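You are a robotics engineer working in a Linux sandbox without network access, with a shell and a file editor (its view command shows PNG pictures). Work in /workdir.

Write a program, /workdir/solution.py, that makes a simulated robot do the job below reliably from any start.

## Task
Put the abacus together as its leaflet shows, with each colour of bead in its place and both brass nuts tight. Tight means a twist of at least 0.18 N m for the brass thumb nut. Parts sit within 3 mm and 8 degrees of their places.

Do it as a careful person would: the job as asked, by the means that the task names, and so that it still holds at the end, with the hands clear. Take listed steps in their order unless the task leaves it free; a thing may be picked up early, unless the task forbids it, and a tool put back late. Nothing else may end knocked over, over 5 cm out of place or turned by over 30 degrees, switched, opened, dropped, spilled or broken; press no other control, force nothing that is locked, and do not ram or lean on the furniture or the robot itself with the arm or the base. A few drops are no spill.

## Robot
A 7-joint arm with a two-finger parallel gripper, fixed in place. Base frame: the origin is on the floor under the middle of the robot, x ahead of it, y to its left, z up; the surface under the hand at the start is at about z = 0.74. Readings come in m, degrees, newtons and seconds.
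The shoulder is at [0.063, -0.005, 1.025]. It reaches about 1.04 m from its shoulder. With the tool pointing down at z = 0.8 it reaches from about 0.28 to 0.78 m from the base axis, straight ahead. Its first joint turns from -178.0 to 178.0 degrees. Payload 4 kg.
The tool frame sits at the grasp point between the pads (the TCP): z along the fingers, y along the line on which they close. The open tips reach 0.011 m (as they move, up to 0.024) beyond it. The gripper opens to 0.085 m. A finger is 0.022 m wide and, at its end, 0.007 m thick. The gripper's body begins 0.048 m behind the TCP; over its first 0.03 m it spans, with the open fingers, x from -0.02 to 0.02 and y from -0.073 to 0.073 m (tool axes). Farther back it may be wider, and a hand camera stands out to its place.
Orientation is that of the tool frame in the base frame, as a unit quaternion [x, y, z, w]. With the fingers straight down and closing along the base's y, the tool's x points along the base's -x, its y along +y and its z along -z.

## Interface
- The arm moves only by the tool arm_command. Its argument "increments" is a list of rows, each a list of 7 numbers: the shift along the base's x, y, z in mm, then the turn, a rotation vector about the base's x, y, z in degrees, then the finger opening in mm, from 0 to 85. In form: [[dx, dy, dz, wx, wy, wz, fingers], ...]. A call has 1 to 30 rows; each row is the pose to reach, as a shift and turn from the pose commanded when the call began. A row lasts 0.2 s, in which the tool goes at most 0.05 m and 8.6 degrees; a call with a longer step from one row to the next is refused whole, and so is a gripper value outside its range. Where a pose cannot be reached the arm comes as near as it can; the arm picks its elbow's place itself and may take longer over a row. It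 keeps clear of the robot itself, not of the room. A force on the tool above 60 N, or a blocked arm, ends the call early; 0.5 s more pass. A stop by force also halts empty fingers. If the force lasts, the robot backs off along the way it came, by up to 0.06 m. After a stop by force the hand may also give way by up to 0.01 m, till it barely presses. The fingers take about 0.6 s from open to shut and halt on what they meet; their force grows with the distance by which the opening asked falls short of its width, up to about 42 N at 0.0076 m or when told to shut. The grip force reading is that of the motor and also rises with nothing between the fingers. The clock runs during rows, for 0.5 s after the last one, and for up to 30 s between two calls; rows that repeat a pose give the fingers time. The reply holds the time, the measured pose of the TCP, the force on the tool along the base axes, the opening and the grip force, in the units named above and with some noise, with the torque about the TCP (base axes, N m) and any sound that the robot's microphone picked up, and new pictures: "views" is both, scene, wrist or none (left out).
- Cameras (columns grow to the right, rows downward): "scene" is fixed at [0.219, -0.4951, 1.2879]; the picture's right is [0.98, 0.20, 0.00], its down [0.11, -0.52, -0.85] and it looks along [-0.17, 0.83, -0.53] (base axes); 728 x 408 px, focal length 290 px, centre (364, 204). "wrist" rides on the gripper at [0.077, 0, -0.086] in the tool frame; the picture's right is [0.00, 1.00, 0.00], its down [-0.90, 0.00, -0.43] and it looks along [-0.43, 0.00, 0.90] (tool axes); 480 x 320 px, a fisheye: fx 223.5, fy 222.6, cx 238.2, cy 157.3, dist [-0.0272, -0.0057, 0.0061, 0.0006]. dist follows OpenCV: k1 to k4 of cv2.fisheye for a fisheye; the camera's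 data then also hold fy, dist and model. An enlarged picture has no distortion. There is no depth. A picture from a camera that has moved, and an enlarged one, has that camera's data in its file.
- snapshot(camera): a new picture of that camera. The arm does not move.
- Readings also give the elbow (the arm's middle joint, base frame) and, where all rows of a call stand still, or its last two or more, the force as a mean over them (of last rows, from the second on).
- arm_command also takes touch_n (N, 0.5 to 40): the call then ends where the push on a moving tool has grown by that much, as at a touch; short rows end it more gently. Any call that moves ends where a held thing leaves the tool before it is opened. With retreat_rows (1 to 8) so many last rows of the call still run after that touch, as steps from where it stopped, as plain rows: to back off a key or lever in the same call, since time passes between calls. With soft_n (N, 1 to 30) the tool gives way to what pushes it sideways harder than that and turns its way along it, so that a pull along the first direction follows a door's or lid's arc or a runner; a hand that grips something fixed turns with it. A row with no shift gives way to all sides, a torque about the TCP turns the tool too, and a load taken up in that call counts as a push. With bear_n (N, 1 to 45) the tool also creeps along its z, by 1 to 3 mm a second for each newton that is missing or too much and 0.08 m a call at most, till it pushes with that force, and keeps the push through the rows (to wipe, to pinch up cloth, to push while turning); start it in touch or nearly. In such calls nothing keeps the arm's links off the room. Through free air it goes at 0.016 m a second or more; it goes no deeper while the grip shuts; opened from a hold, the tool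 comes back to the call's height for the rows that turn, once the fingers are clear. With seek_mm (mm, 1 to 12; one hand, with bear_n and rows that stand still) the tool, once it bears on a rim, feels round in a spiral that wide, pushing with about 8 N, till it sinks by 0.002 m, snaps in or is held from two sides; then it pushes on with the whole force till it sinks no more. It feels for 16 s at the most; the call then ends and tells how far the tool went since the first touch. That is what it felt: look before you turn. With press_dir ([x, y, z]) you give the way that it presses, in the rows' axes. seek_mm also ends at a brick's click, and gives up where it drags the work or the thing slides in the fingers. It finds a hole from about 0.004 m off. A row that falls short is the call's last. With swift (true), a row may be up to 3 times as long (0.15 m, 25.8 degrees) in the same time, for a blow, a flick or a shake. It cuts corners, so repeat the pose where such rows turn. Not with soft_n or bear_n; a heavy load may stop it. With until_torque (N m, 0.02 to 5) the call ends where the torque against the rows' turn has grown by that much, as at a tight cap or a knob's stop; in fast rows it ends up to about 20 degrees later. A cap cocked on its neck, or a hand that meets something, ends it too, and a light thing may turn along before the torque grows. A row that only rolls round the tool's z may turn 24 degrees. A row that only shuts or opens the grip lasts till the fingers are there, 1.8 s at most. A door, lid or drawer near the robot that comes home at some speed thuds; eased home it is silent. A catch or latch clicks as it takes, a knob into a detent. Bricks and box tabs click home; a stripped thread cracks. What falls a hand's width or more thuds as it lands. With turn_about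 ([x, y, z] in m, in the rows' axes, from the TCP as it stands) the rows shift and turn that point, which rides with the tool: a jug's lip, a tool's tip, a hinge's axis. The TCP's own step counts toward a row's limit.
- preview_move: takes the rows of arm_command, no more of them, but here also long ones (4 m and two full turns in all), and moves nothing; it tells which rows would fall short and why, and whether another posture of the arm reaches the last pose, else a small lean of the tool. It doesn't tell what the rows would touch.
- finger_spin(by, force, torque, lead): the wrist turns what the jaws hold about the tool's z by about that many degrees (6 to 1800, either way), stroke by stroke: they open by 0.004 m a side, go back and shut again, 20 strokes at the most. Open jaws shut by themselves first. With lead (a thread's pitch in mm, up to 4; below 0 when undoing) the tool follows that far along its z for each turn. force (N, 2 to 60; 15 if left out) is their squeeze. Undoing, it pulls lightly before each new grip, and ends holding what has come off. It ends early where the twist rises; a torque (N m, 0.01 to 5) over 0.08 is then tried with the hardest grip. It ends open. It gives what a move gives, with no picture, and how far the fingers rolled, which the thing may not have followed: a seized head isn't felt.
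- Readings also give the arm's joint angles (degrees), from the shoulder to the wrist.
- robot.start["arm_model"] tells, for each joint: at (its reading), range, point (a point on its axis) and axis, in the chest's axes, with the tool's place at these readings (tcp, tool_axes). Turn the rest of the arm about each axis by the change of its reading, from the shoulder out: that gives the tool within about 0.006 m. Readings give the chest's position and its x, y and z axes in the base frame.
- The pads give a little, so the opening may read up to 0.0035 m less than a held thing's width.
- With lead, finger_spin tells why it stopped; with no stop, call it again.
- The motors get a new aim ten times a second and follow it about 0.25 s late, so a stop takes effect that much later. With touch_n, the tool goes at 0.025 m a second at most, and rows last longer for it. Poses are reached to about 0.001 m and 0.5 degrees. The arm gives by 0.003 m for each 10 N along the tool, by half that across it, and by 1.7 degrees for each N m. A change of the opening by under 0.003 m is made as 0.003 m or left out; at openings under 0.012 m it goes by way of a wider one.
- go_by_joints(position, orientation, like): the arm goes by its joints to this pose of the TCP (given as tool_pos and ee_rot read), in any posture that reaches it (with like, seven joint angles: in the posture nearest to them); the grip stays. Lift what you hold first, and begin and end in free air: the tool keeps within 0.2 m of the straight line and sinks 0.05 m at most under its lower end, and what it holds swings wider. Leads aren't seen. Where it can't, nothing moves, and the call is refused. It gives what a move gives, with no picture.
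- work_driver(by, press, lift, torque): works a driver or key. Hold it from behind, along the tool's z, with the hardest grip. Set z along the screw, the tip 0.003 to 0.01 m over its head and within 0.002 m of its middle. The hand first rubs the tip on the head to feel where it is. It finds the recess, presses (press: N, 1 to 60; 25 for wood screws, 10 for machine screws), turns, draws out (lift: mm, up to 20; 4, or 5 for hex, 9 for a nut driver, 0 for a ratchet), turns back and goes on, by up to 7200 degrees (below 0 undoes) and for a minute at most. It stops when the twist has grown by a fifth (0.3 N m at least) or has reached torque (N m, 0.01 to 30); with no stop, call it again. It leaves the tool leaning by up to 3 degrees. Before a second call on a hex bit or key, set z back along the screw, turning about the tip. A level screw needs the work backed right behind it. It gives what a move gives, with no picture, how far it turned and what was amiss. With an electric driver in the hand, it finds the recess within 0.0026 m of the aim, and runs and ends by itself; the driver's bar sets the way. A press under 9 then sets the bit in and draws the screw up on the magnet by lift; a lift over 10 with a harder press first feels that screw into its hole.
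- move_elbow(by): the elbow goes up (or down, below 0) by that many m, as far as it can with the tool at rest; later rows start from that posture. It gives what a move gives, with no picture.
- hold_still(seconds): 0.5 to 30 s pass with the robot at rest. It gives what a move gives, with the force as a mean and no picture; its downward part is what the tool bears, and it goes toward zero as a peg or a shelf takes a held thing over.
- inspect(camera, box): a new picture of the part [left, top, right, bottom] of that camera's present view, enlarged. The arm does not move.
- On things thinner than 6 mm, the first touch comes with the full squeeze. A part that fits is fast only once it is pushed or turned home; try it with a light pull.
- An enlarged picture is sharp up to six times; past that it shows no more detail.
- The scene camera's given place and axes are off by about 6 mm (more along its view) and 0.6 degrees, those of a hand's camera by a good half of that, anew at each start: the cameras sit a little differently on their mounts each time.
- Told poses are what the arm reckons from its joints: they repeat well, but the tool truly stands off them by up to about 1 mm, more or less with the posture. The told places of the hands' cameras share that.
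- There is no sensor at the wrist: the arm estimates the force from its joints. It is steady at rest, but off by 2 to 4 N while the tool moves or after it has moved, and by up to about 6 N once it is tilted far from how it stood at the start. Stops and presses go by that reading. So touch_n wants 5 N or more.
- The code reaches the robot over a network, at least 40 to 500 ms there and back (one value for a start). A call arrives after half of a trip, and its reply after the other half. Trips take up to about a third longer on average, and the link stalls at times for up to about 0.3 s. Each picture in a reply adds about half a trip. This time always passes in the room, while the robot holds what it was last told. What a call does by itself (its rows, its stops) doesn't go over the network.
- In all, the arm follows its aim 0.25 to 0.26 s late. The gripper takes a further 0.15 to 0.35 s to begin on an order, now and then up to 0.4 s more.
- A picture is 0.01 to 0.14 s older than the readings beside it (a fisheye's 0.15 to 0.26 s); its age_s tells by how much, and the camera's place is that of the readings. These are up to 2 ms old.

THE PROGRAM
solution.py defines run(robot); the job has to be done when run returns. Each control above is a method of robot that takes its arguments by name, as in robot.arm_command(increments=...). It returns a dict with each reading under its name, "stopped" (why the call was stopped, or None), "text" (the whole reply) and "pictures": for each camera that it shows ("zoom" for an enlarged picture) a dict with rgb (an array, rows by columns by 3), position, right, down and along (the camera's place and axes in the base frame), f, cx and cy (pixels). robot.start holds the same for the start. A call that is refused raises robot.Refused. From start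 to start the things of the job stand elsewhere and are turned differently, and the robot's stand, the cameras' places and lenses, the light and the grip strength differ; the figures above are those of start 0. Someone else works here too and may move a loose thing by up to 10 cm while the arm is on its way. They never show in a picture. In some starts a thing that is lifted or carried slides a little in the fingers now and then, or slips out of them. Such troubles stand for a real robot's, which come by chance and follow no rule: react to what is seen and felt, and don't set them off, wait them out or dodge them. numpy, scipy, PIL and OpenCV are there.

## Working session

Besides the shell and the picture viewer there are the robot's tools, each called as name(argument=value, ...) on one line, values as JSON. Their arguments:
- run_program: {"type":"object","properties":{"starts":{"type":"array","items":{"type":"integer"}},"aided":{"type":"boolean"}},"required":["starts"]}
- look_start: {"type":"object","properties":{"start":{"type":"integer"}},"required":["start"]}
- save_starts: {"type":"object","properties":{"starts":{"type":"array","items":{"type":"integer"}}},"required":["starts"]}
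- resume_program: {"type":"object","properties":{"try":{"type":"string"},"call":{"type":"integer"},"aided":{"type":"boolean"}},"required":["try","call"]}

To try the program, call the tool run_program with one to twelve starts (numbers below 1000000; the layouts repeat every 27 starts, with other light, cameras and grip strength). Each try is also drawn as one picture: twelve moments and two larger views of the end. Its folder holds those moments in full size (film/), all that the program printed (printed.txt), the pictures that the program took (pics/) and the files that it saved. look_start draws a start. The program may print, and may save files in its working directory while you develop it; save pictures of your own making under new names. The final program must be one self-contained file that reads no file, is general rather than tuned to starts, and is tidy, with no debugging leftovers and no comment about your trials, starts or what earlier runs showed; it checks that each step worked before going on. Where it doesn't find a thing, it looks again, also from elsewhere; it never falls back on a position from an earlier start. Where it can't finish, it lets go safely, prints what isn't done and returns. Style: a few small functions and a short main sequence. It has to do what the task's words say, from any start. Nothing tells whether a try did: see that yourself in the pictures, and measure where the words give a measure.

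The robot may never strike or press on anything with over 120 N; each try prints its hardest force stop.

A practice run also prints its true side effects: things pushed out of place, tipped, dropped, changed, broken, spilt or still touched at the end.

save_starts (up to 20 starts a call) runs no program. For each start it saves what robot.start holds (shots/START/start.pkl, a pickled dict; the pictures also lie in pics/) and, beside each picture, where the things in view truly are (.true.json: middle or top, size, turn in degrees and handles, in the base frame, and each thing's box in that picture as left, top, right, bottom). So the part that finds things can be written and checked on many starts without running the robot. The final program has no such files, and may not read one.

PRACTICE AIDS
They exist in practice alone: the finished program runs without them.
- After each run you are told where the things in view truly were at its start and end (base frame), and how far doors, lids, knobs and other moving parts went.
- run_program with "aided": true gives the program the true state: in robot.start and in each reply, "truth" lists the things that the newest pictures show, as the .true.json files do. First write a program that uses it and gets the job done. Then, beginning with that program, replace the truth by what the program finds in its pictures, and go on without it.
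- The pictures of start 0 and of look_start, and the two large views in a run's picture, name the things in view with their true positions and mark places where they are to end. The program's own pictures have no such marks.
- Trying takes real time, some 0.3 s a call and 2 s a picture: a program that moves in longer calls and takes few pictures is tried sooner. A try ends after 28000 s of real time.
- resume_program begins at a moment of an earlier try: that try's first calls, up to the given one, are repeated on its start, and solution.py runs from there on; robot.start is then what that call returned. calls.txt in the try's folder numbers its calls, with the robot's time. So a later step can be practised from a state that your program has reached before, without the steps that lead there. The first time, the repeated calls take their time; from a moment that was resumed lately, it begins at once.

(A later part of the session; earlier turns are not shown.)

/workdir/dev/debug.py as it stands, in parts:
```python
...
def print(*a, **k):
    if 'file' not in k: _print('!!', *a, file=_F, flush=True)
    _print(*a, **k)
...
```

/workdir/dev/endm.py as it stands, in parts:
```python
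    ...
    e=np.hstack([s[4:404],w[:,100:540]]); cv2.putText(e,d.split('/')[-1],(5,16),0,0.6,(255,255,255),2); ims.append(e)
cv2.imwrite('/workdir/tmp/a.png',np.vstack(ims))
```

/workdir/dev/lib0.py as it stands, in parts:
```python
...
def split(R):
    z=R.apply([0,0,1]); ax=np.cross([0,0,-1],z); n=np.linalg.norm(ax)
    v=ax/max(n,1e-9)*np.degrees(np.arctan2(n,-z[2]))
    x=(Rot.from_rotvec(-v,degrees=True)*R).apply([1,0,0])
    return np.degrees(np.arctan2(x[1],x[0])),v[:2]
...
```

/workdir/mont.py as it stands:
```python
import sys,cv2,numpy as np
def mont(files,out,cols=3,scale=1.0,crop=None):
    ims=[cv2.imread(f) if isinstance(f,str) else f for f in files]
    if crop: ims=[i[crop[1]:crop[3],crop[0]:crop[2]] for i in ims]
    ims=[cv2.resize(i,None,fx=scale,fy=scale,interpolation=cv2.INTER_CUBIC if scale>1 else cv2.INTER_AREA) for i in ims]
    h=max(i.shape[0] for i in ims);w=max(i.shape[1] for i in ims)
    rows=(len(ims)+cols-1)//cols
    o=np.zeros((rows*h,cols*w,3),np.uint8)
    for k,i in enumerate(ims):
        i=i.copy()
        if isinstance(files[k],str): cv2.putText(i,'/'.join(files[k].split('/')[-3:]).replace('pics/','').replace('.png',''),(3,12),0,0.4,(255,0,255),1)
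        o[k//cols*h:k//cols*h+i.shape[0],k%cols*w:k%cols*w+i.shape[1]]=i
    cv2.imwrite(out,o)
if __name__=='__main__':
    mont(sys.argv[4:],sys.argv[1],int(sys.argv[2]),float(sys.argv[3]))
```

run_program(starts=[2725,2755,2803,2811,2841,2885,2889,2923,2952,2982,3011,3044])

```text
start 2725: the program ran to its end; ended at 1338 s after 509 calls; force stops 0; side effects: none; picture: runs/033_start2725/film.png
truly, at the start (base frame, m): abacus frame middle [0.468, 0.349, 0.854], turned 137.0 degrees; brown bead middle [0.274, 0.288, 0.759], turned 85.0 degrees; yellow bead middle [0.406, 0.148, 0.759], turned 85.0 degrees; brown bead middle [0.347, 0.21, 0.759], turned 166.0 degrees; brown bead middle [0.238, 0.491, 0.759], turned -114.0 degrees; yellow bead middle [0.31, 0.359, 0.759], turned -66.0 degrees; brown bead middle [0.535, 0.18, 0.759], turned 54.0 degrees; brown bead middle [0.314, 0.532, 0.759], turned 58.0 degrees; yellow bead middle [0.628, 0.078, 0.759], turned -125.0 degrees; brown bead middle [0.773, 0.228, 0.759], turned -166.0 degrees; brown bead middle [0.124, 0.508, 0.759], turned -179.0 degrees; yellow bead middle [0.647, 0.169, 0.759], turned -120.0 degrees; brown bead middle [0.353, 0.307, 0.759], turned 25.0 degrees; red bead middle [0.5, 0.049, 0.759], turned 119.0 degrees; red bead middle [0.206, 0.619, 0.759], turned -109.0 degrees; red bead middle [0.59, 0.013, 0.759], turned 162.0 degrees
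truly, at the end (base frame, m): abacus frame middle [0.468, 0.349, 0.854], turned 137.0 degrees; brown bead middle [0.432, 0.384, 0.81], turned -12.0 degrees; yellow bead middle [0.469, 0.349, 0.81], turned 15.0 degrees; brown bead middle [0.505, 0.315, 0.81], turned 95.0 degrees; brown bead middle [0.432, 0.384, 0.83], turned 123.0 degrees; yellow bead middle [0.469, 0.349, 0.79], turned 167.0 degrees; brown bead middle [0.432, 0.383, 0.79], turned 1.0 degrees; brown bead middle [0.505, 0.316, 0.83], turned -47.0 degrees; yellow bead middle [0.468, 0.349, 0.83], turned 170.0 degrees; brown bead middle [0.505, 0.316, 0.85], turned 95.0 degrees; brown bead middle [0.432, 0.384, 0.85], turned 51.0 degrees; yellow bead middle [0.468, 0.349, 0.85], turned 131.0 degrees; brown bead middle [0.505, 0.315, 0.79], turned -97.0 degrees; red bead middle [0.505, 0.315, 0.906], turned 78.0 degrees; red bead middle [0.431, 0.383, 0.906], turned 132.0 degrees; red bead middle [0.469, 0.349, 0.906], turned 124.0 degrees
Trying again: the yellow bead does not lie as it was seen.
Trying again: a part slipped out of the fingers.
The abacus is together and both nuts are tight.

start 2755: the program ran to its end; ended at 1381 s after 496 calls; force stops 0; side effects: none; picture: runs/033_start2755/film.png
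truly, at the start (base frame, m): abacus frame middle [0.585, 0.251, 0.854], turned -45.0 degrees; brown bead middle [0.371, 0.187, 0.759], turned 126.0 degrees; yellow bead middle [0.759, -0.079, 0.759], turned -129.0 degrees; brown bead middle [0.561, 0.027, 0.759], turned -49.0 degrees; brown bead middle [0.494, 0.169, 0.759], turned 149.0 degrees; yellow bead middle [0.328, 0.283, 0.759], turned 168.0 degrees; brown bead middle [0.666, 0.064, 0.759], turned -40.0 degrees; brown bead middle [0.367, 0.471, 0.759], turned 173.0 degrees; yellow bead middle [0.708, 0.262, 0.759], turned 43.0 degrees; brown bead middle [0.817, -0.045, 0.759], turned 84.0 degrees; brown bead middle [0.231, 0.432, 0.759], turned -3.0 degrees; yellow bead middle [0.637, 0.303, 0.759], turned 156.0 degrees; brown bead middle [0.597, 0.362, 0.759], turned -106.0 degrees; red bead middle [0.709, -0.121, 0.759], turned -107.0 degrees; red bead middle [0.204, 0.358, 0.759], turned 161.0 degrees; red bead middle [0.772, 0.064, 0.759], turned -67.0 degrees
truly, at the end (base frame, m): abacus frame middle [0.585, 0.251, 0.854], turned -46.0 degrees; brown bead middle [0.551, 0.287, 0.81], turned 39.0 degrees; yellow bead middle [0.586, 0.251, 0.85], turned 165.0 degrees; brown bead middle [0.62, 0.215, 0.83], turned -108.0 degrees; brown bead middle [0.551, 0.287, 0.79], turned 88.0 degrees; yellow bead middle [0.586, 0.251, 0.83], turned 82.0 degrees; brown bead middle [0.621, 0.215, 0.81], turned -82.0 degrees; brown bead middle [0.551, 0.287, 0.83], turned 67.0 degrees; yellow bead middle [0.585, 0.251, 0.81], turned -7.0 degrees; brown bead middle [0.62, 0.215, 0.85], turned 31.0 degrees; brown bead middle [0.55, 0.286, 0.85], turned -126.0 degrees; yellow bead middle [0.586, 0.251, 0.79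], turned 62.0 degrees; brown bead middle [0.621, 0.215, 0.79], turned -141.0 degrees; red bead middle [0.585, 0.251, 0.906], turned -148.0 degrees; red bead middle [0.55, 0.287, 0.906], turned 39.0 degrees; red bead middle [0.62, 0.216, 0.906], turned -113.0 degrees
The abacus is together and both nuts are tight.

start 2803: the program ran to its end; ended at 1158 s after 491 calls; force stops 0; side effects: none; picture: runs/033_start2803/film.png
truly, at the start (base frame, m): abacus frame middle [0.514, 0.322, 0.854], turned -45.0 degrees; brown bead middle [0.253, 0.307, 0.759], turned -6.0 degrees; yellow bead middle [0.579, 0.086, 0.759], turned 73.0 degrees; brown bead middle [0.5, 0.15, 0.759], turned -156.0 degrees; brown bead middle [0.27, 0.546, 0.759], turned -67.0 degrees; yellow bead middle [0.375, 0.154, 0.753], turned -93.0 degrees; brown bead middle [0.804, 0.206, 0.759], turned -51.0 degrees; brown bead middle [0.468, 0.481, 0.759], turned 109.0 degrees; yellow bead middle [0.759, 0.072, 0.759], turned 96.0 degrees; brown bead middle [0.453, 0.108, 0.759], turned -49.0 degrees; brown bead middle [0.22, 0.509, 0.759], turned 108.0 degrees; yellow bead middle [0.639, 0.228, 0.759], turned 56.0 degrees; brown bead middle [0.542, 0.418, 0.759], turned -37.0 degrees; red bead middle [0.546, 0.008, 0.759], turned -150.0 degrees; red bead middle [0.189, 0.373, 0.759], turned -87.0 degrees; red bead middle [0.675, -0.021, 0.759], turned 86.0 degrees
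truly, at the end (base frame, m): abacus frame middle [0.514, 0.322, 0.854], turned -45.0 degrees; brown bead middle [0.55, 0.287, 0.83], turned -109.0 degrees; yellow bead middle [0.514, 0.322, 0.83], turned 11.0 degrees; brown bead middle [0.55, 0.287, 0.81], turned 105.0 degrees; brown bead middle [0.549, 0.287, 0.85], turned -163.0 degrees; yellow bead middle [0.515, 0.322, 0.81], turned -27.0 degrees; brown bead middle [0.479, 0.358, 0.83], turned -138.0 degrees; brown bead middle [0.479, 0.358, 0.79], turned 10.0 degrees; yellow bead middle [0.514, 0.322, 0.85], turned 56.0 degrees; brown bead middle [0.48, 0.358, 0.81], turned -93.0 degrees; brown bead middle [0.479, 0.357, 0.85], turned -9.0 degrees; yellow bead middle [0.515, 0.322, 0.79], turned 28.0 degrees; brown bead middle [0.55, 0.287, 0.79], turned -111.0 degrees; red bead middle [0.55, 0.287, 0.906], turned 167.0 degrees; red bead middle [0.515, 0.322, 0.906], turned 151.0 degrees; red bead middle [0.479, 0.358, 0.906], turned 40.0 degrees
The abacus is together and both nuts are tight.

start 2811: the program ran to its end; ended at 1254 s after 530 calls; force stops 0; side effects: none; picture: runs/033_start2811/film.png
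truly, at the start (base frame, m): abacus frame middle [0.549, 0.357, 0.854], turned -45.0 degrees; brown bead middle [0.593, 0.431, 0.759], turned -4.0 degrees; yellow bead middle [0.672, 0.24, 0.759], turned 168.0 degrees; brown bead middle [0.55, 0.079, 0.759], turned -51.0 degrees; brown bead middle [0.265, 0.525, 0.759], turned 82.0 degrees; yellow bead middle [0.461, 0.305, 0.759], turned 64.0 degrees; brown bead middle [0.365, 0.264, 0.759], turned -50.0 degrees; brown bead middle [0.326, 0.421, 0.759], turned -93.0 degrees; yellow bead middle [0.65, 0.369, 0.759], turned -69.0 degrees; brown bead middle [0.481, 0.19, 0.759], turned 155.0 degrees; brown bead middle [0.333, 0.583, 0.759], turned -32.0 degrees; yellow bead middle [0.608, 0.194, 0.759], turned 3.0 degrees; brown bead middle [0.393, 0.46, 0.759], turned -30.0 degrees; red bead middle [0.54, 0.223, 0.759], turned -145.0 degrees; red bead middle [0.243, 0.443, 0.759], turned -177.0 degrees; red bead middle [0.754, 0.174, 0.759], turned 14.0 degrees
truly, at the end (base frame, m): abacus frame middle [0.549, 0.357, 0.854], turned -45.0 degrees; brown bead middle [0.585, 0.322, 0.79], turned -80.0 degrees; yellow bead middle [0.549, 0.357, 0.83], turned 126.0 degrees; brown bead middle [0.514, 0.392, 0.83], turned -113.0 degrees; brown bead middle [0.514, 0.392, 0.85], turned -29.0 degrees; yellow bead middle [0.55, 0.357, 0.79], turned -27.0 degrees; brown bead middle [0.514, 0.392, 0.81], turned -145.0 degrees; brown bead middle [0.584, 0.322, 0.83], turned 170.0 degrees; yellow bead middle [0.549, 0.358, 0.81], turned -162.0 degrees; brown bead middle [0.514, 0.393, 0.79], turned 107.0 degrees; brown bead middle [0.584, 0.322, 0.85], turned -140.0 degrees; yellow bead middle [0.549, 0.357, 0.85],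 turned 6.0 degrees; brown bead middle [0.584, 0.322, 0.81], turned -172.0 degrees; red bead middle [0.584, 0.322, 0.906], turned 168.0 degrees; red bead middle [0.513, 0.393, 0.906], turned 34.0 degrees; red bead middle [0.549, 0.357, 0.906], turned -46.0 degrees
Trying again: a part slipped out of the fingers.
The abacus is together and both nuts are tight.

start 2841: the program ran to its end; ended at 1162 s after 500 calls; force stops 0; side effects: none; picture: runs/033_start2841/film.png
truly, at the start (base frame, m): abacus frame middle [0.479, 0.286, 0.854], turned -45.0 degrees; brown bead middle [0.233, 0.256, 0.759], turned 171.0 degrees; yellow bead middle [0.435, 0.2, 0.759], turned 131.0 degrees; brown bead middle [0.615, -0.131, 0.754], turned 75.0 degrees; brown bead middle [0.342, 0.281, 0.759], turned 89.0 degrees; yellow bead middle [0.319, 0.16, 0.759], turned -80.0 degrees; brown bead middle [0.423, 0.107, 0.759], turned -41.0 degrees; brown bead middle [0.224, 0.542, 0.759], turned 132.0 degrees; yellow bead middle [0.606, 0.179, 0.759], turned -4.0 degrees; brown bead middle [0.776, 0.076, 0.759], turned -141.0 degrees; brown bead middle [0.156, 0.49, 0.759], turned 42.0 degrees; yellow bead middle [0.712, 0.022, 0.759], turned 128.0 degrees; brown bead middle [0.329, 0.626, 0.759], turned -100.0 degrees; red bead middle [0.558, -0.025, 0.759], turned -84.0 degrees; red bead middle [0.077, 0.411, 0.759], turned -131.0 degrees; red bead middle [0.495, 0.042, 0.759], turned 44.0 degrees
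truly, at the end (base frame, m): abacus frame middle [0.479, 0.287, 0.854], turned -44.0 degrees; brown bead middle [0.515, 0.252, 0.81], turned 62.0 degrees; yellow bead middle [0.48, 0.288, 0.79], turned 104.0 degrees; brown bead middle [0.444, 0.323, 0.85], turned 62.0 degrees; brown bead middle [0.515, 0.252, 0.79], turned 40.0 degrees; yellow bead middle [0.48, 0.287, 0.83], turned -151.0 degrees; brown bead middle [0.444, 0.322, 0.79], turned -102.0 degrees; brown bead middle [0.444, 0.322, 0.81], turned 8.0 degrees; yellow bead middle [0.48, 0.287, 0.81], turned 38.0 degrees; brown bead middle [0.515, 0.252, 0.83], turned 167.0 degrees; brown bead middle [0.515, 0.252, 0.85], turned -80.0 degrees; yellow bead middle [0.48, 0.287, 0.85], turned 78.0 degrees; brown bead middle [0.444, 0.322, 0.83], turned 173.0 degrees; red bead middle [0.479, 0.288, 0.906], turned -127.0 degrees; red bead middle [0.443, 0.323, 0.906], turned 103.0 degrees; red bead middle [0.515, 0.253, 0.906], turned -2.0 degrees
The abacus is together and both nuts are tight.

start 2885: the program ran to its end; ended at 1273 s after 539 calls; force stops 0; side effects: none; picture: runs/033_start2885/film.png
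truly, at the start (base frame, m): abacus frame middle [0.549, 0.286, 0.854], turned -45.0 degrees; brown bead middle [0.286, 0.337, 0.759], turned 101.0 degrees; yellow bead middle [0.663, -0.095, 0.759], turned 30.0 degrees; brown bead middle [0.578, 0.046, 0.759], turned -151.0 degrees; brown bead middle [0.392, 0.257, 0.759], turned -76.0 degrees; yellow bead middle [0.164, 0.434, 0.759], turned -165.0 degrees; brown bead middle [0.413, 0.134, 0.759], turned 80.0 degrees; brown bead middle [0.455, 0.223, 0.759], turned -159.0 degrees; yellow bead middle [0.604, 0.093, 0.759], turned -47.0 degrees; brown bead middle [0.678, 0.028, 0.759], turned 45.0 degrees; brown bead middle [0.392, 0.406, 0.759], turned -178.0 degrees; yellow bead middle [0.65, 0.153, 0.759], turned -37.0 degrees; brown bead middle [0.45, 0.57, 0.759], turned 90.0 degrees; red bead middle [0.631, -0.007, 0.759], turned -141.0 degrees; red bead middle [0.333, 0.506, 0.759], turned 71.0 degrees; red bead middle [0.771, 0.047, 0.759], turned -131.0 degrees
truly, at the end (base frame, m): abacus frame middle [0.549, 0.286, 0.854], turned -45.0 degrees; brown bead middle [0.584, 0.251, 0.83], turned -12.0 degrees; yellow bead middle [0.549, 0.286, 0.83], turned -3.0 degrees; brown bead middle [0.514, 0.321, 0.81], turned -176.0 degrees; brown bead middle [0.513, 0.322, 0.79], turned -136.0 degrees; yellow bead middle [0.549, 0.286, 0.85], turned 79.0 degrees; brown bead middle [0.513, 0.321, 0.85], turned -55.0 degrees; brown bead middle [0.584, 0.251, 0.79], turned 149.0 degrees; yellow bead middle [0.549, 0.286, 0.81], turned -140.0 degrees; brown bead middle [0.513, 0.321, 0.83], turned -9.0 degrees; brown bead middle [0.584, 0.251, 0.81], turned 89.0 degrees; yellow bead middle [0.549, 0.285, 0.79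], turned -67.0 degrees; brown bead middle [0.584, 0.251, 0.85], turned 0.0 degrees; red bead middle [0.584, 0.251, 0.906], turned 173.0 degrees; red bead middle [0.548, 0.286, 0.906], turned -34.0 degrees; red bead middle [0.513, 0.321, 0.906], turned -168.0 degrees
Trying again: a part slipped out of the fingers.
Trying again: the beam does not lie as it was seen.
The abacus is together and both nuts are tight.

start 2889: the program ran to its end; ended at 1177 s after 497 calls; force stops 0; side effects: none; picture: runs/033_start2889/film.png
truly, at the start (base frame, m): abacus frame middle [0.514, 0.322, 0.854], turned -45.0 degrees; brown bead middle [0.289, 0.384, 0.759], turned 99.0 degrees; yellow bead middle [0.619, -0.063, 0.759], turned -48.0 degrees; brown bead middle [0.525, 0.111, 0.759], turned 64.0 degrees; brown bead middle [0.351, 0.423, 0.759], turned -131.0 degrees; yellow bead middle [0.312, 0.502, 0.759], turned 87.0 degrees; brown bead middle [0.377, 0.18, 0.759], turned 121.0 degrees; brown bead middle [0.3, 0.252, 0.759], turned -35.0 degrees; yellow bead middle [0.507, 0.045, 0.759], turned 18.0 degrees; brown bead middle [0.667, 0.161, 0.759], turned 153.0 degrees; brown bead middle [0.24, 0.435, 0.759], turned -21.0 degrees; yellow bead middle [0.818, 0.24, 0.75], turned 79.0 degrees; brown bead middle [0.43, 0.595, 0.759], turned -37.0 degrees; red bead middle [0.684, 0.036, 0.759], turned 119.0 degrees; red bead middle [0.174, 0.375, 0.759], turned 81.0 degrees; red bead middle [0.724, 0.105, 0.759], turned -62.0 degrees
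truly, at the end (base frame, m): abacus frame middle [0.515, 0.323, 0.854], turned -44.0 degrees; brown bead middle [0.479, 0.358, 0.83], turned -31.0 degrees; yellow bead middle [0.515, 0.323, 0.85], turned -100.0 degrees; brown bead middle [0.551, 0.288, 0.81], turned -27.0 degrees; brown bead middle [0.551, 0.288, 0.79], turned 137.0 degrees; yellow bead middle [0.515, 0.323, 0.79], turned -10.0 degrees; brown bead middle [0.48, 0.358, 0.79], turned 45.0 degrees; brown bead middle [0.551, 0.288, 0.83], turned -123.0 degrees; yellow bead middle [0.515, 0.323, 0.81], turned -45.0 degrees; brown bead middle [0.48, 0.358, 0.81], turned 90.0 degrees; brown bead middle [0.479, 0.358, 0.85], turned -122.0 degrees; yellow bead middle [0.515, 0.323, 0.83], turned -12.0 degrees; brown bead middle [0.55, 0.288, 0.85], turned -121.0 degrees; red bead middle [0.515, 0.323, 0.906], turned 76.0 degrees; red bead middle [0.479, 0.358, 0.906], turned -37.0 degrees; red bead middle [0.551, 0.288, 0.906], turned -122.0 degrees
The abacus is together and both nuts are tight.

start 2923: the program ran to its end; ended at 1331 s after 519 calls; force stops 0; side effects: none; picture: runs/033_start2923/film.png
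truly, at the start (base frame, m): abacus frame middle [0.514, 0.251, 0.854], turned -45.0 degrees; brown bead middle [0.535, 0.325, 0.759], turned -131.0 degrees; yellow bead middle [0.657, -0.129, 0.759], turned 104.0 degrees; brown bead middle [0.5, 0.031, 0.759], turned -105.0 degrees; brown bead middle [0.281, 0.213, 0.759], turned 152.0 degrees; yellow bead middle [0.305, 0.378, 0.759], turned -114.0 degrees; brown bead middle [0.611, 0.02, 0.759], turned 49.0 degrees; brown bead middle [0.498, 0.387, 0.759], turned 54.0 degrees; yellow bead middle [0.751, 0.001, 0.759], turned -24.0 degrees; brown bead middle [0.573, -0.026, 0.759], turned 131.0 degrees; brown bead middle [0.358, 0.584, 0.759], turned -150.0 degrees; yellow bead middle [0.638, 0.256, 0.759], turned -115.0 degrees; brown bead middle [0.281, 0.509, 0.759], turned 75.0 degrees; red bead middle [0.623, 0.091, 0.759], turned 132.0 degrees; red bead middle [0.177, 0.439, 0.759], turned 107.0 degrees; red bead middle [0.392, 0.174, 0.759], turned 163.0 degrees
truly, at the end (base frame, m): abacus frame middle [0.515, 0.251, 0.854], turned -45.0 degrees; brown bead middle [0.55, 0.215, 0.79], turned 143.0 degrees; yellow bead middle [0.514, 0.251, 0.85], turned 83.0 degrees; brown bead middle [0.55, 0.215, 0.81], turned -141.0 degrees; brown bead middle [0.479, 0.287, 0.81], turned 58.0 degrees; yellow bead middle [0.515, 0.251, 0.81], turned 157.0 degrees; brown bead middle [0.55, 0.215, 0.83], turned -6.0 degrees; brown bead middle [0.48, 0.286, 0.79], turned 10.0 degrees; yellow bead middle [0.515, 0.251, 0.83], turned -70.0 degrees; brown bead middle [0.48, 0.286, 0.83], turned 82.0 degrees; brown bead middle [0.479, 0.286, 0.85], turned 130.0 degrees; yellow bead middle [0.515, 0.251, 0.79], turned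 -170.0 degrees; brown bead middle [0.55, 0.216, 0.85], turned -39.0 degrees; red bead middle [0.514, 0.251, 0.906], turned 86.0 degrees; red bead middle [0.48, 0.286, 0.906], turned -39.0 degrees; red bead middle [0.55, 0.215, 0.906], turned 87.0 degrees
Trying again: a part slipped out of the fingers.
The abacus is together and both nuts are tight.

start 2952: the program ran to its end; ended at 1184 s after 498 calls; force stops 0; side effects: none; picture: runs/033_start2952/film.png
truly, at the start (base frame, m): abacus frame middle [0.585, 0.251, 0.854], turned -45.0 degrees; brown bead middle [0.64, 0.295, 0.759], turned 118.0 degrees; yellow bead middle [0.61, 0.047, 0.759], turned 137.0 degrees; brown bead middle [0.612, -0.045, 0.759], turned 137.0 degrees; brown bead middle [0.344, 0.385, 0.759], turned -114.0 degrees; yellow bead middle [0.433, 0.624, 0.75], turned 3.0 degrees; brown bead middle [0.699, 0.149, 0.759], turned -174.0 degrees; brown bead middle [0.481, 0.213, 0.759], turned -88.0 degrees; yellow bead middle [0.863, 0.152, 0.759], turned 115.0 degrees; brown bead middle [0.813, -0.016, 0.759], turned -140.0 degrees; brown bead middle [0.393, 0.284, 0.759], turned 120.0 degrees; yellow bead middle [0.578, 0.362, 0.759], turned -83.0 degrees; brown bead middle [0.473, 0.083, 0.759], turned -100.0 degrees; red bead middle [0.713, 0.035, 0.759], turned -48.0 degrees; red bead middle [0.249, 0.353, 0.759], turned -87.0 degrees; red bead middle [0.556, 0.101, 0.759], turned 60.0 degrees
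truly, at the end (base frame, m): abacus frame middle [0.585, 0.251, 0.854], turned -45.0 degrees; brown bead middle [0.62, 0.215, 0.79], turned 44.0 degrees; yellow bead middle [0.585, 0.251, 0.81], turned 95.0 degrees; brown bead middle [0.62, 0.215, 0.85], turned 91.0 degrees; brown bead middle [0.55, 0.287, 0.83], turned 144.0 degrees; yellow bead middle [0.584, 0.251, 0.85], turned -91.0 degrees; brown bead middle [0.62, 0.216, 0.81], turned 171.0 degrees; brown bead middle [0.55, 0.286, 0.79], turned -130.0 degrees; yellow bead middle [0.584, 0.251, 0.83], turned 37.0 degrees; brown bead middle [0.55, 0.287, 0.85], turned 169.0 degrees; brown bead middle [0.55, 0.286, 0.81], turned 50.0 degrees; yellow bead middle [0.585, 0.252, 0.79], turned 163.0 degrees; brown bead middle [0.62, 0.215, 0.83], turned -163.0 degrees; red bead middle [0.584, 0.251, 0.906], turned -107.0 degrees; red bead middle [0.55, 0.287, 0.906], turned 168.0 degrees; red bead middle [0.619, 0.216, 0.906], turned 0.0 degrees
Trying again: the red bead does not lie as it was seen.
The abacus is together and both nuts are tight.

start 2982: the program ran to its end; ended at 1224 s after 518 calls; force stops 0; side effects: none; picture: runs/033_start2982/film.png
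truly, at the start (base frame, m): abacus frame middle [0.508, 0.208, 0.854], turned -126.0 degrees; brown bead middle [0.17, 0.389, 0.754], turned 120.0 degrees; yellow bead middle [0.797, 0.008, 0.759], turned 154.0 degrees; brown bead middle [0.557, 0.008, 0.759], turned -90.0 degrees; brown bead middle [0.354, 0.456, 0.759], turned -50.0 degrees; yellow bead middle [0.337, 0.267, 0.759], turned 84.0 degrees; brown bead middle [0.895, 0.126, 0.759], turned 65.0 degrees; brown bead middle [0.397, 0.332, 0.759], turned -3.0 degrees; yellow bead middle [0.642, 0.167, 0.759], turned 31.0 degrees; brown bead middle [0.652, -0.095, 0.759], turned -30.0 degrees; brown bead middle [0.483, 0.341, 0.759], turned -65.0 degrees; yellow bead middle [0.665, -0.033, 0.759], turned 134.0 degrees; brown bead middle [0.313, 0.515, 0.759], turned -143.0 degrees; red bead middle [0.611, 0.11, 0.759], turned -134.0 degrees; red bead middle [0.26, 0.451, 0.759], turned 21.0 degrees; red bead middle [0.751, 0.1, 0.759], turned -87.0 degrees
truly, at the end (base frame, m): abacus frame middle [0.508, 0.207, 0.854], turned -126.0 degrees; brown bead middle [0.479, 0.167, 0.85], turned 60.0 degrees; yellow bead middle [0.508, 0.207, 0.85], turned -154.0 degrees; brown bead middle [0.479, 0.167, 0.81], turned -32.0 degrees; brown bead middle [0.538, 0.247, 0.81], turned -66.0 degrees; yellow bead middle [0.509, 0.207, 0.81], turned 95.0 degrees; brown bead middle [0.538, 0.248, 0.85], turned 74.0 degrees; brown bead middle [0.538, 0.247, 0.79], turned 2.0 degrees; yellow bead middle [0.508, 0.207, 0.79], turned 58.0 degrees; brown bead middle [0.479, 0.167, 0.83], turned -35.0 degrees; brown bead middle [0.479, 0.167, 0.79], turned -20.0 degrees; yellow bead middle [0.509, 0.208, 0.83], turned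 -174.0 degrees; brown bead middle [0.538, 0.248, 0.83], turned -150.0 degrees; red bead middle [0.479, 0.167, 0.906], turned -94.0 degrees; red bead middle [0.538, 0.247, 0.906], turned 16.0 degrees; red bead middle [0.508, 0.207, 0.906], turned -48.0 degrees
Trying again: a part slipped out of the fingers.
The abacus is together and both nuts are tight.

start 3011: the program ran to its end; ended at 1371 s after 513 calls; force stops 0; side effects: none; picture: runs/033_start3011/film.png
truly, at the start (base frame, m): abacus frame middle [0.62, 0.286, 0.854], turned -45.0 degrees; brown bead middle [0.372, 0.294, 0.759], turned 54.0 degrees; yellow bead middle [0.875, 0.008, 0.759], turned 37.0 degrees; brown bead middle [0.72, 0.305, 0.759], turned 104.0 degrees; brown bead middle [0.508, 0.573, 0.759], turned 126.0 degrees; yellow bead middle [0.64, 0.382, 0.759], turned -15.0 degrees; brown bead middle [0.622, 0.054, 0.759], turned -50.0 degrees; brown bead middle [0.482, 0.145, 0.759], turned -106.0 degrees; yellow bead middle [0.504, 0.251, 0.759], turned 176.0 degrees; brown bead middle [0.778, -0.126, 0.75], turned -47.0 degrees; brown bead middle [0.339, 0.44, 0.759], turned -39.0 degrees; yellow bead middle [0.769, -0.033, 0.759], turned 100.0 degrees; brown bead middle [0.406, 0.514, 0.759], turned -106.0 degrees; red bead middle [0.701, -0.007, 0.759], turned -141.0 degrees; red bead middle [0.273, 0.421, 0.759], turned -104.0 degrees; red bead middle [0.827, 0.058, 0.759], turned 43.0 degrees
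truly, at the end (base frame, m): abacus frame middle [0.62, 0.286, 0.854], turned -45.0 degrees; brown bead middle [0.655, 0.25, 0.85], turned -160.0 degrees; yellow bead middle [0.62, 0.286, 0.85], turned 9.0 degrees; brown bead middle [0.655, 0.251, 0.79], turned 42.0 degrees; brown bead middle [0.655, 0.25, 0.83], turned 27.0 degrees; yellow bead middle [0.62, 0.286, 0.79], turned -92.0 degrees; brown bead middle [0.655, 0.25, 0.81], turned -89.0 degrees; brown bead middle [0.584, 0.322, 0.79], turned -176.0 degrees; yellow bead middle [0.619, 0.286, 0.81], turned 126.0 degrees; brown bead middle [0.585, 0.321, 0.85], turned -47.0 degrees; brown bead middle [0.585, 0.321, 0.83], turned -119.0 degrees; yellow bead middle [0.62, 0.285, 0.83], turned 61.0 degrees; brown bead middle [0.584, 0.322, 0.81], turned 128.0 degrees; red bead middle [0.654, 0.251, 0.906], turned 173.0 degrees; red bead middle [0.585, 0.322, 0.906], turned 148.0 degrees; red bead middle [0.619, 0.286, 0.906], turned -2.0 degrees
Trying again: a part slipped out of the fingers.
The abacus is together and both nuts are tight.

start 3044: the program ran to its end; ended at 1481 s after 588 calls; force stops 0; side effects: none; picture: runs/033_start3044/film.png
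truly, at the start (base frame, m): abacus frame middle [0.585, 0.251, 0.854], turned -45.0 degrees; brown bead middle [0.587, 0.363, 0.759], turned -16.0 degrees; yellow bead middle [0.775, 0.056, 0.759], turned -4.0 degrees; brown bead middle [0.628, 0.042, 0.759], turned 144.0 degrees; brown bead middle [0.36, 0.328, 0.759], turned 89.0 degrees; yellow bead middle [0.361, 0.192, 0.759], turned 2.0 degrees; brown bead middle [0.91, 0.135, 0.753], turned -137.0 degrees; brown bead middle [0.502, 0.563, 0.75], turned -41.0 degrees; yellow bead middle [0.824, 0.005, 0.759], turned -136.0 degrees; brown bead middle [0.537, 0.022, 0.759], turned 111.0 degrees; brown bead middle [0.273, 0.339, 0.759], turned 117.0 degrees; yellow bead middle [0.674, 0.1, 0.759], turned 156.0 degrees; brown bead middle [0.207, 0.364, 0.759], turned 143.0 degrees; red bead middle [0.666, -0.042, 0.759], turned -141.0 degrees; red bead middle [0.31, 0.253, 0.759], turned 161.0 degrees; red bead middle [0.576, 0.111, 0.759], turned 36.0 degrees
truly, at the end (base frame, m): abacus frame middle [0.584, 0.251, 0.854], turned -45.0 degrees; brown bead middle [0.62, 0.215, 0.79], turned -129.0 degrees; yellow bead middle [0.584, 0.251, 0.83], turned -32.0 degrees; brown bead middle [0.548, 0.286, 0.79], turned 109.0 degrees; brown bead middle [0.549, 0.286, 0.81], turned -16.0 degrees; yellow bead middle [0.584, 0.251, 0.81], turned -87.0 degrees; brown bead middle [0.62, 0.215, 0.85], turned -16.0 degrees; brown bead middle [0.549, 0.286, 0.83], turned -142.0 degrees; yellow bead middle [0.584, 0.251, 0.85], turned -178.0 degrees; brown bead middle [0.62, 0.215, 0.81], turned 48.0 degrees; brown bead middle [0.62, 0.215, 0.83], turned 60.0 degrees; yellow bead middle [0.584, 0.25, 0.79], turned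 117.0 degrees; brown bead middle [0.549, 0.287, 0.85], turned 40.0 degrees; red bead middle [0.549, 0.286, 0.906], turned 173.0 degrees; red bead middle [0.584, 0.25, 0.906], turned 72.0 degrees; red bead middle [0.619, 0.215, 0.906], turned -10.0 degrees
Trying again: the brown bead does not lie as it was seen.
Trying again: the brown bead needs a better grip.
Trying again: a part slipped out of the fingers.
Trying again: a part slipped out of the fingers.
The abacus is together and both nuts are tight.
```

```bash
cd /workdir && python3 - <<'E'
import glob,cv2,numpy as np
from mont import mont
A=[];B=[]
for d in sorted(glob.glob('runs/033_*')):
    im=cv2.imread(d+'/film.png')
    w=im[-400:,760:1160].copy(); cv2.putText(w,d[-4:],(5,390),0,.8,(255,255,255),2); A.append(w)
    s=cv2.imread(sorted(glob.glob(d+'/film/*'))[-1]); cv2.putText(s,d[-4:],(5,25),0,.8,(0,255,255),2); B.append(s)
print(B[0].shape)
mont(A,'tmp/a.png',4,1); mont(B,'tmp/b.png',3,0.9)
E
```

```text
(400, 640, 3)
```

View /workdir/tmp/a.png

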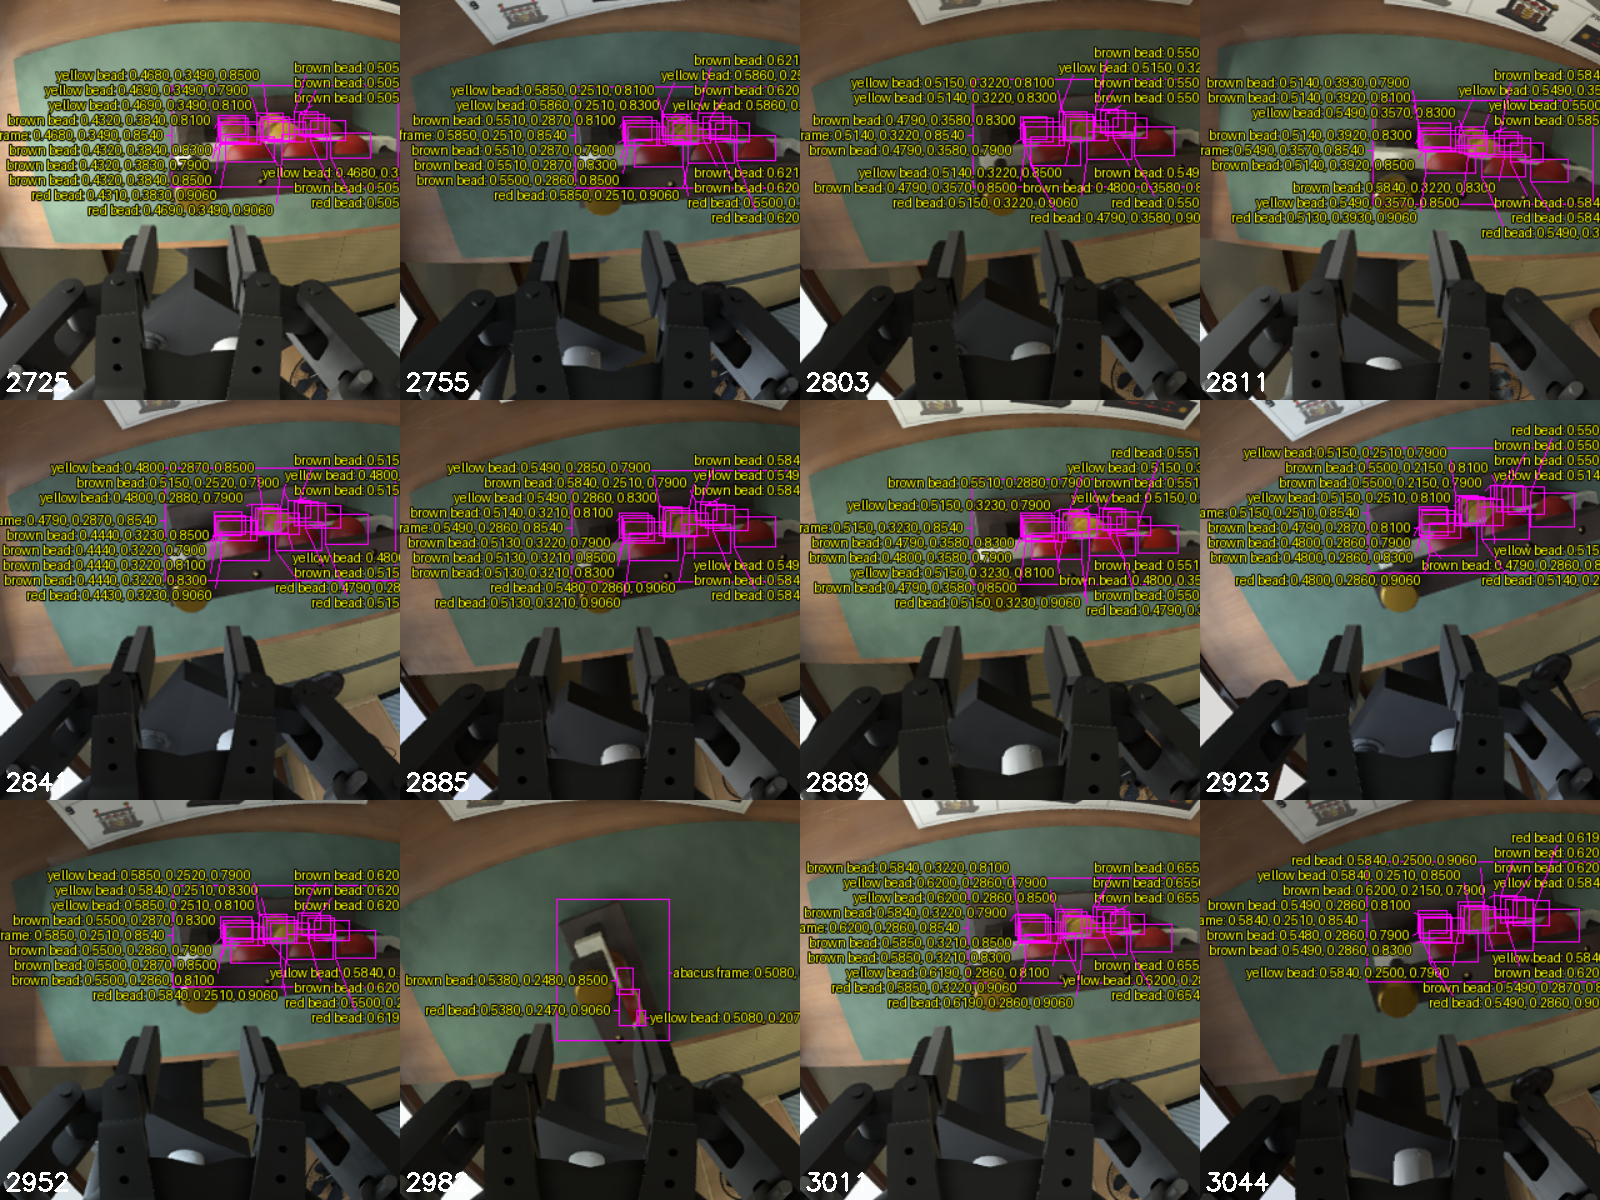

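View /workdir/tmp/b.png

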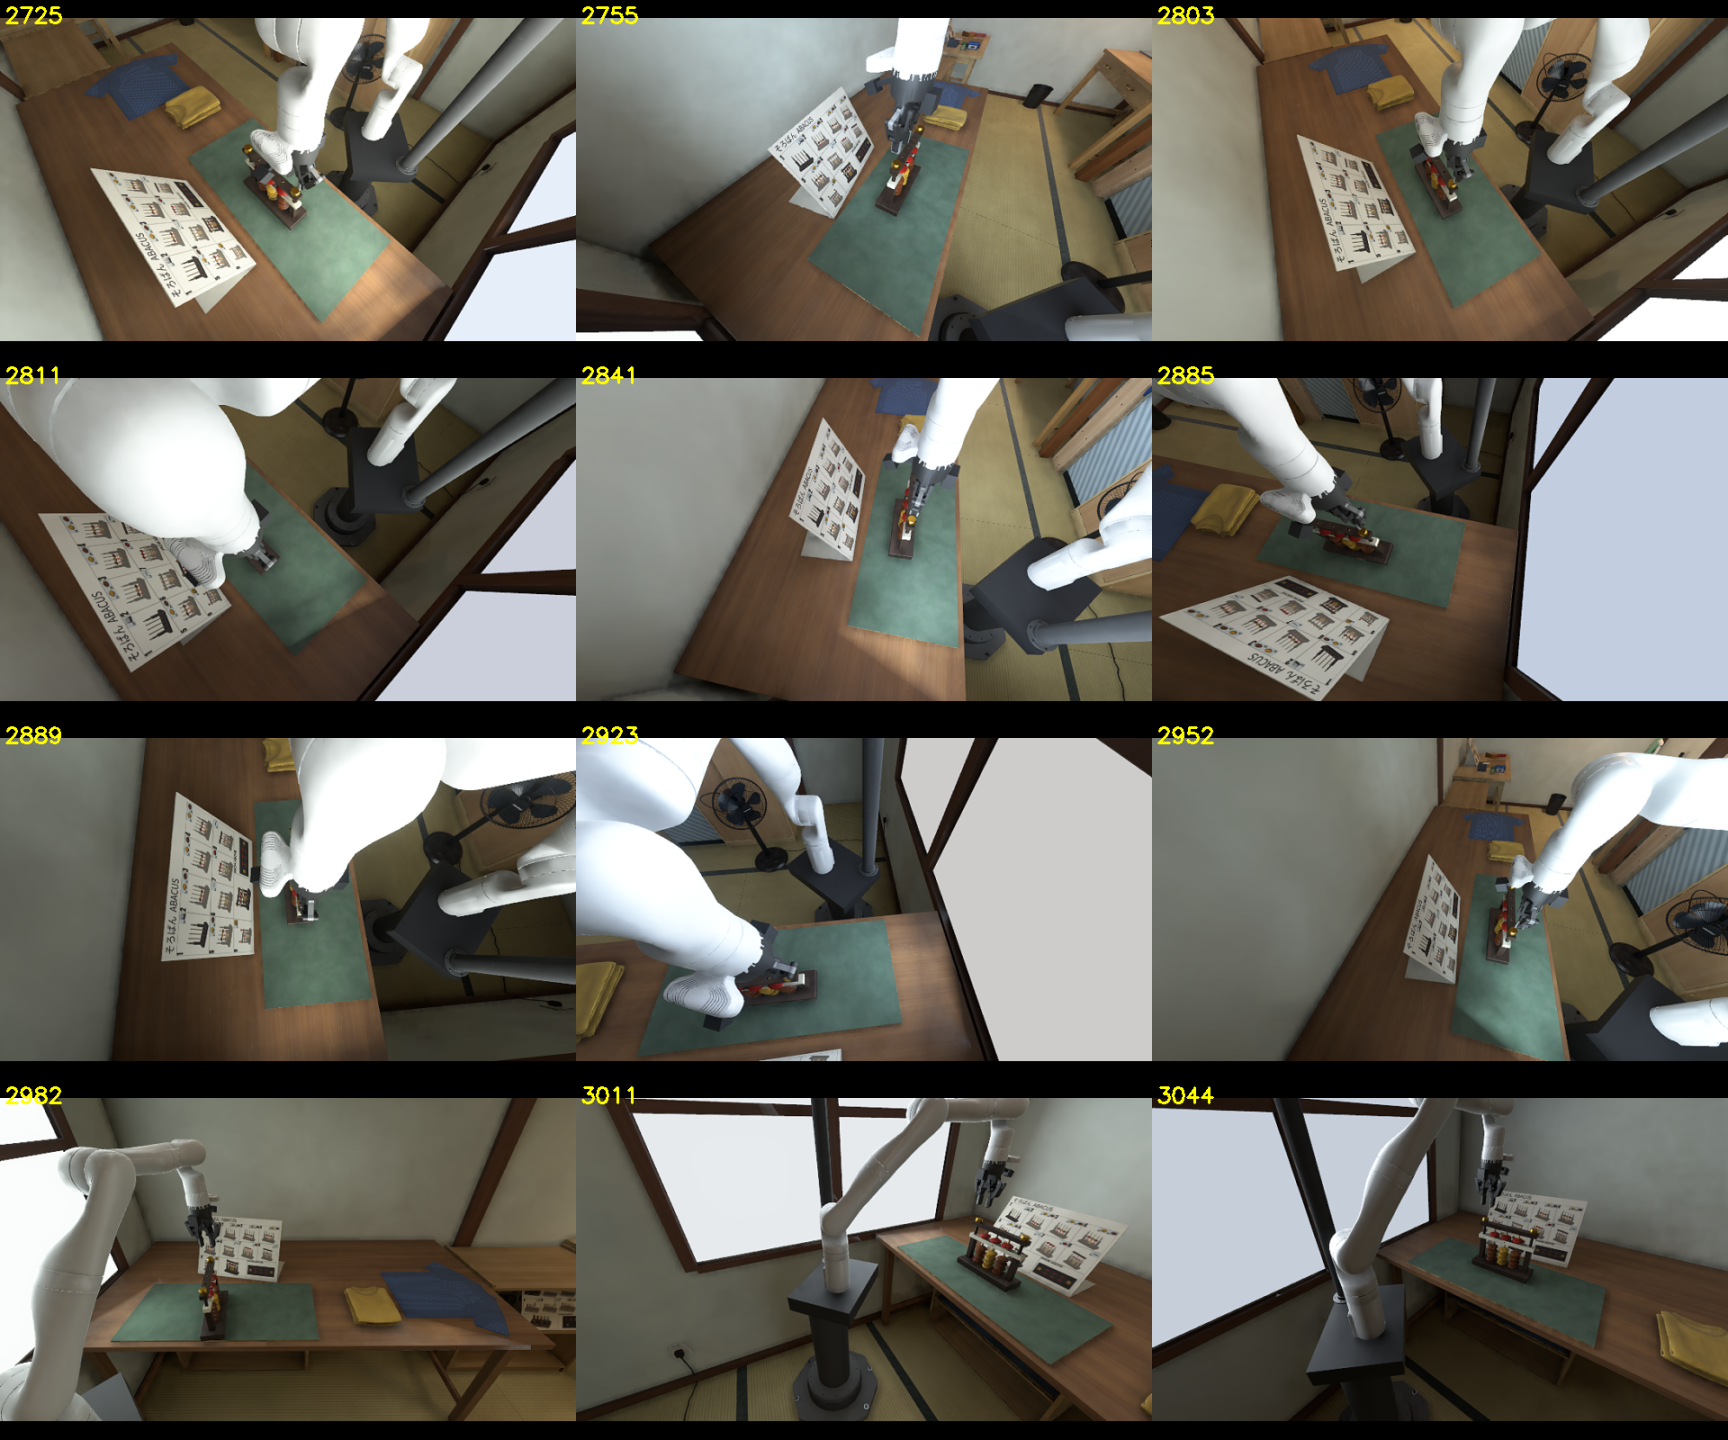

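```bash
cd /workdir && python3 - <<'E'
import glob,cv2,numpy as np
from mont import mont
A=[]
for d in sorted(glob.glob('runs/033_*')):
    calls=[l.split()[3] for l in open(d+'/calls.txt')]
    z=sorted(glob.glob(d+'/pics/*_zoom.png'))
    n=np.cumsum([c=='inspect' for c in calls])
    spins=[n[i]-1 for i,c in enumerate(calls) if c=='finger_spin']
    idx=sorted(set(spins)); print(d[-4:],len(z),n[-1],[(int(i),spins.count(i)) for i in idx])
    off=n[-1]-len(z)
    for i in [i for i in idx if spins.count(i)>1]:
        im=cv2.resize(cv2.imread(z[i-off]),(300,300),interpolation=cv2.INTER_AREA); cv2.putText(im,d[-4:],(5,290),0,.7,(255,255,255),2); A.append(im)
mont(A,'tmp/a.png',6,1)
E
```

```text
2725 134 134 [(125, 1), (127, 3), (131, 1), (133, 3)]
2755 127 127 [(118, 1), (120, 3), (124, 1), (126, 3)]
2803 127 127 [(118, 1), (120, 3), (124, 1), (126, 3)]
2811 141 141 [(132, 1), (134, 3), (138, 1), (140, 3)]
2841 131 131 [(122, 1), (124, 3), (128, 1), (130, 3)]
2885 142 142 [(133, 1), (135, 3), (139, 1), (141, 3)]
2889 135 135 [(117, 1), (119, 3), (132, 1), (134, 3)]
2923 138 138 [(129, 1), (131, 3), (135, 1), (137, 3)]
2952 131 131 [(122, 1), (124, 3), (128, 1), (130, 3)]
2982 138 138 [(117, 1), (119, 3), (135, 1), (137, 3)]
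3011 130 130 [(121, 1), (123, 3), (127, 1), (129, 3)]
3044 159 159 [(149, 1), (151, 3), (156, 1), (158, 3)]
```

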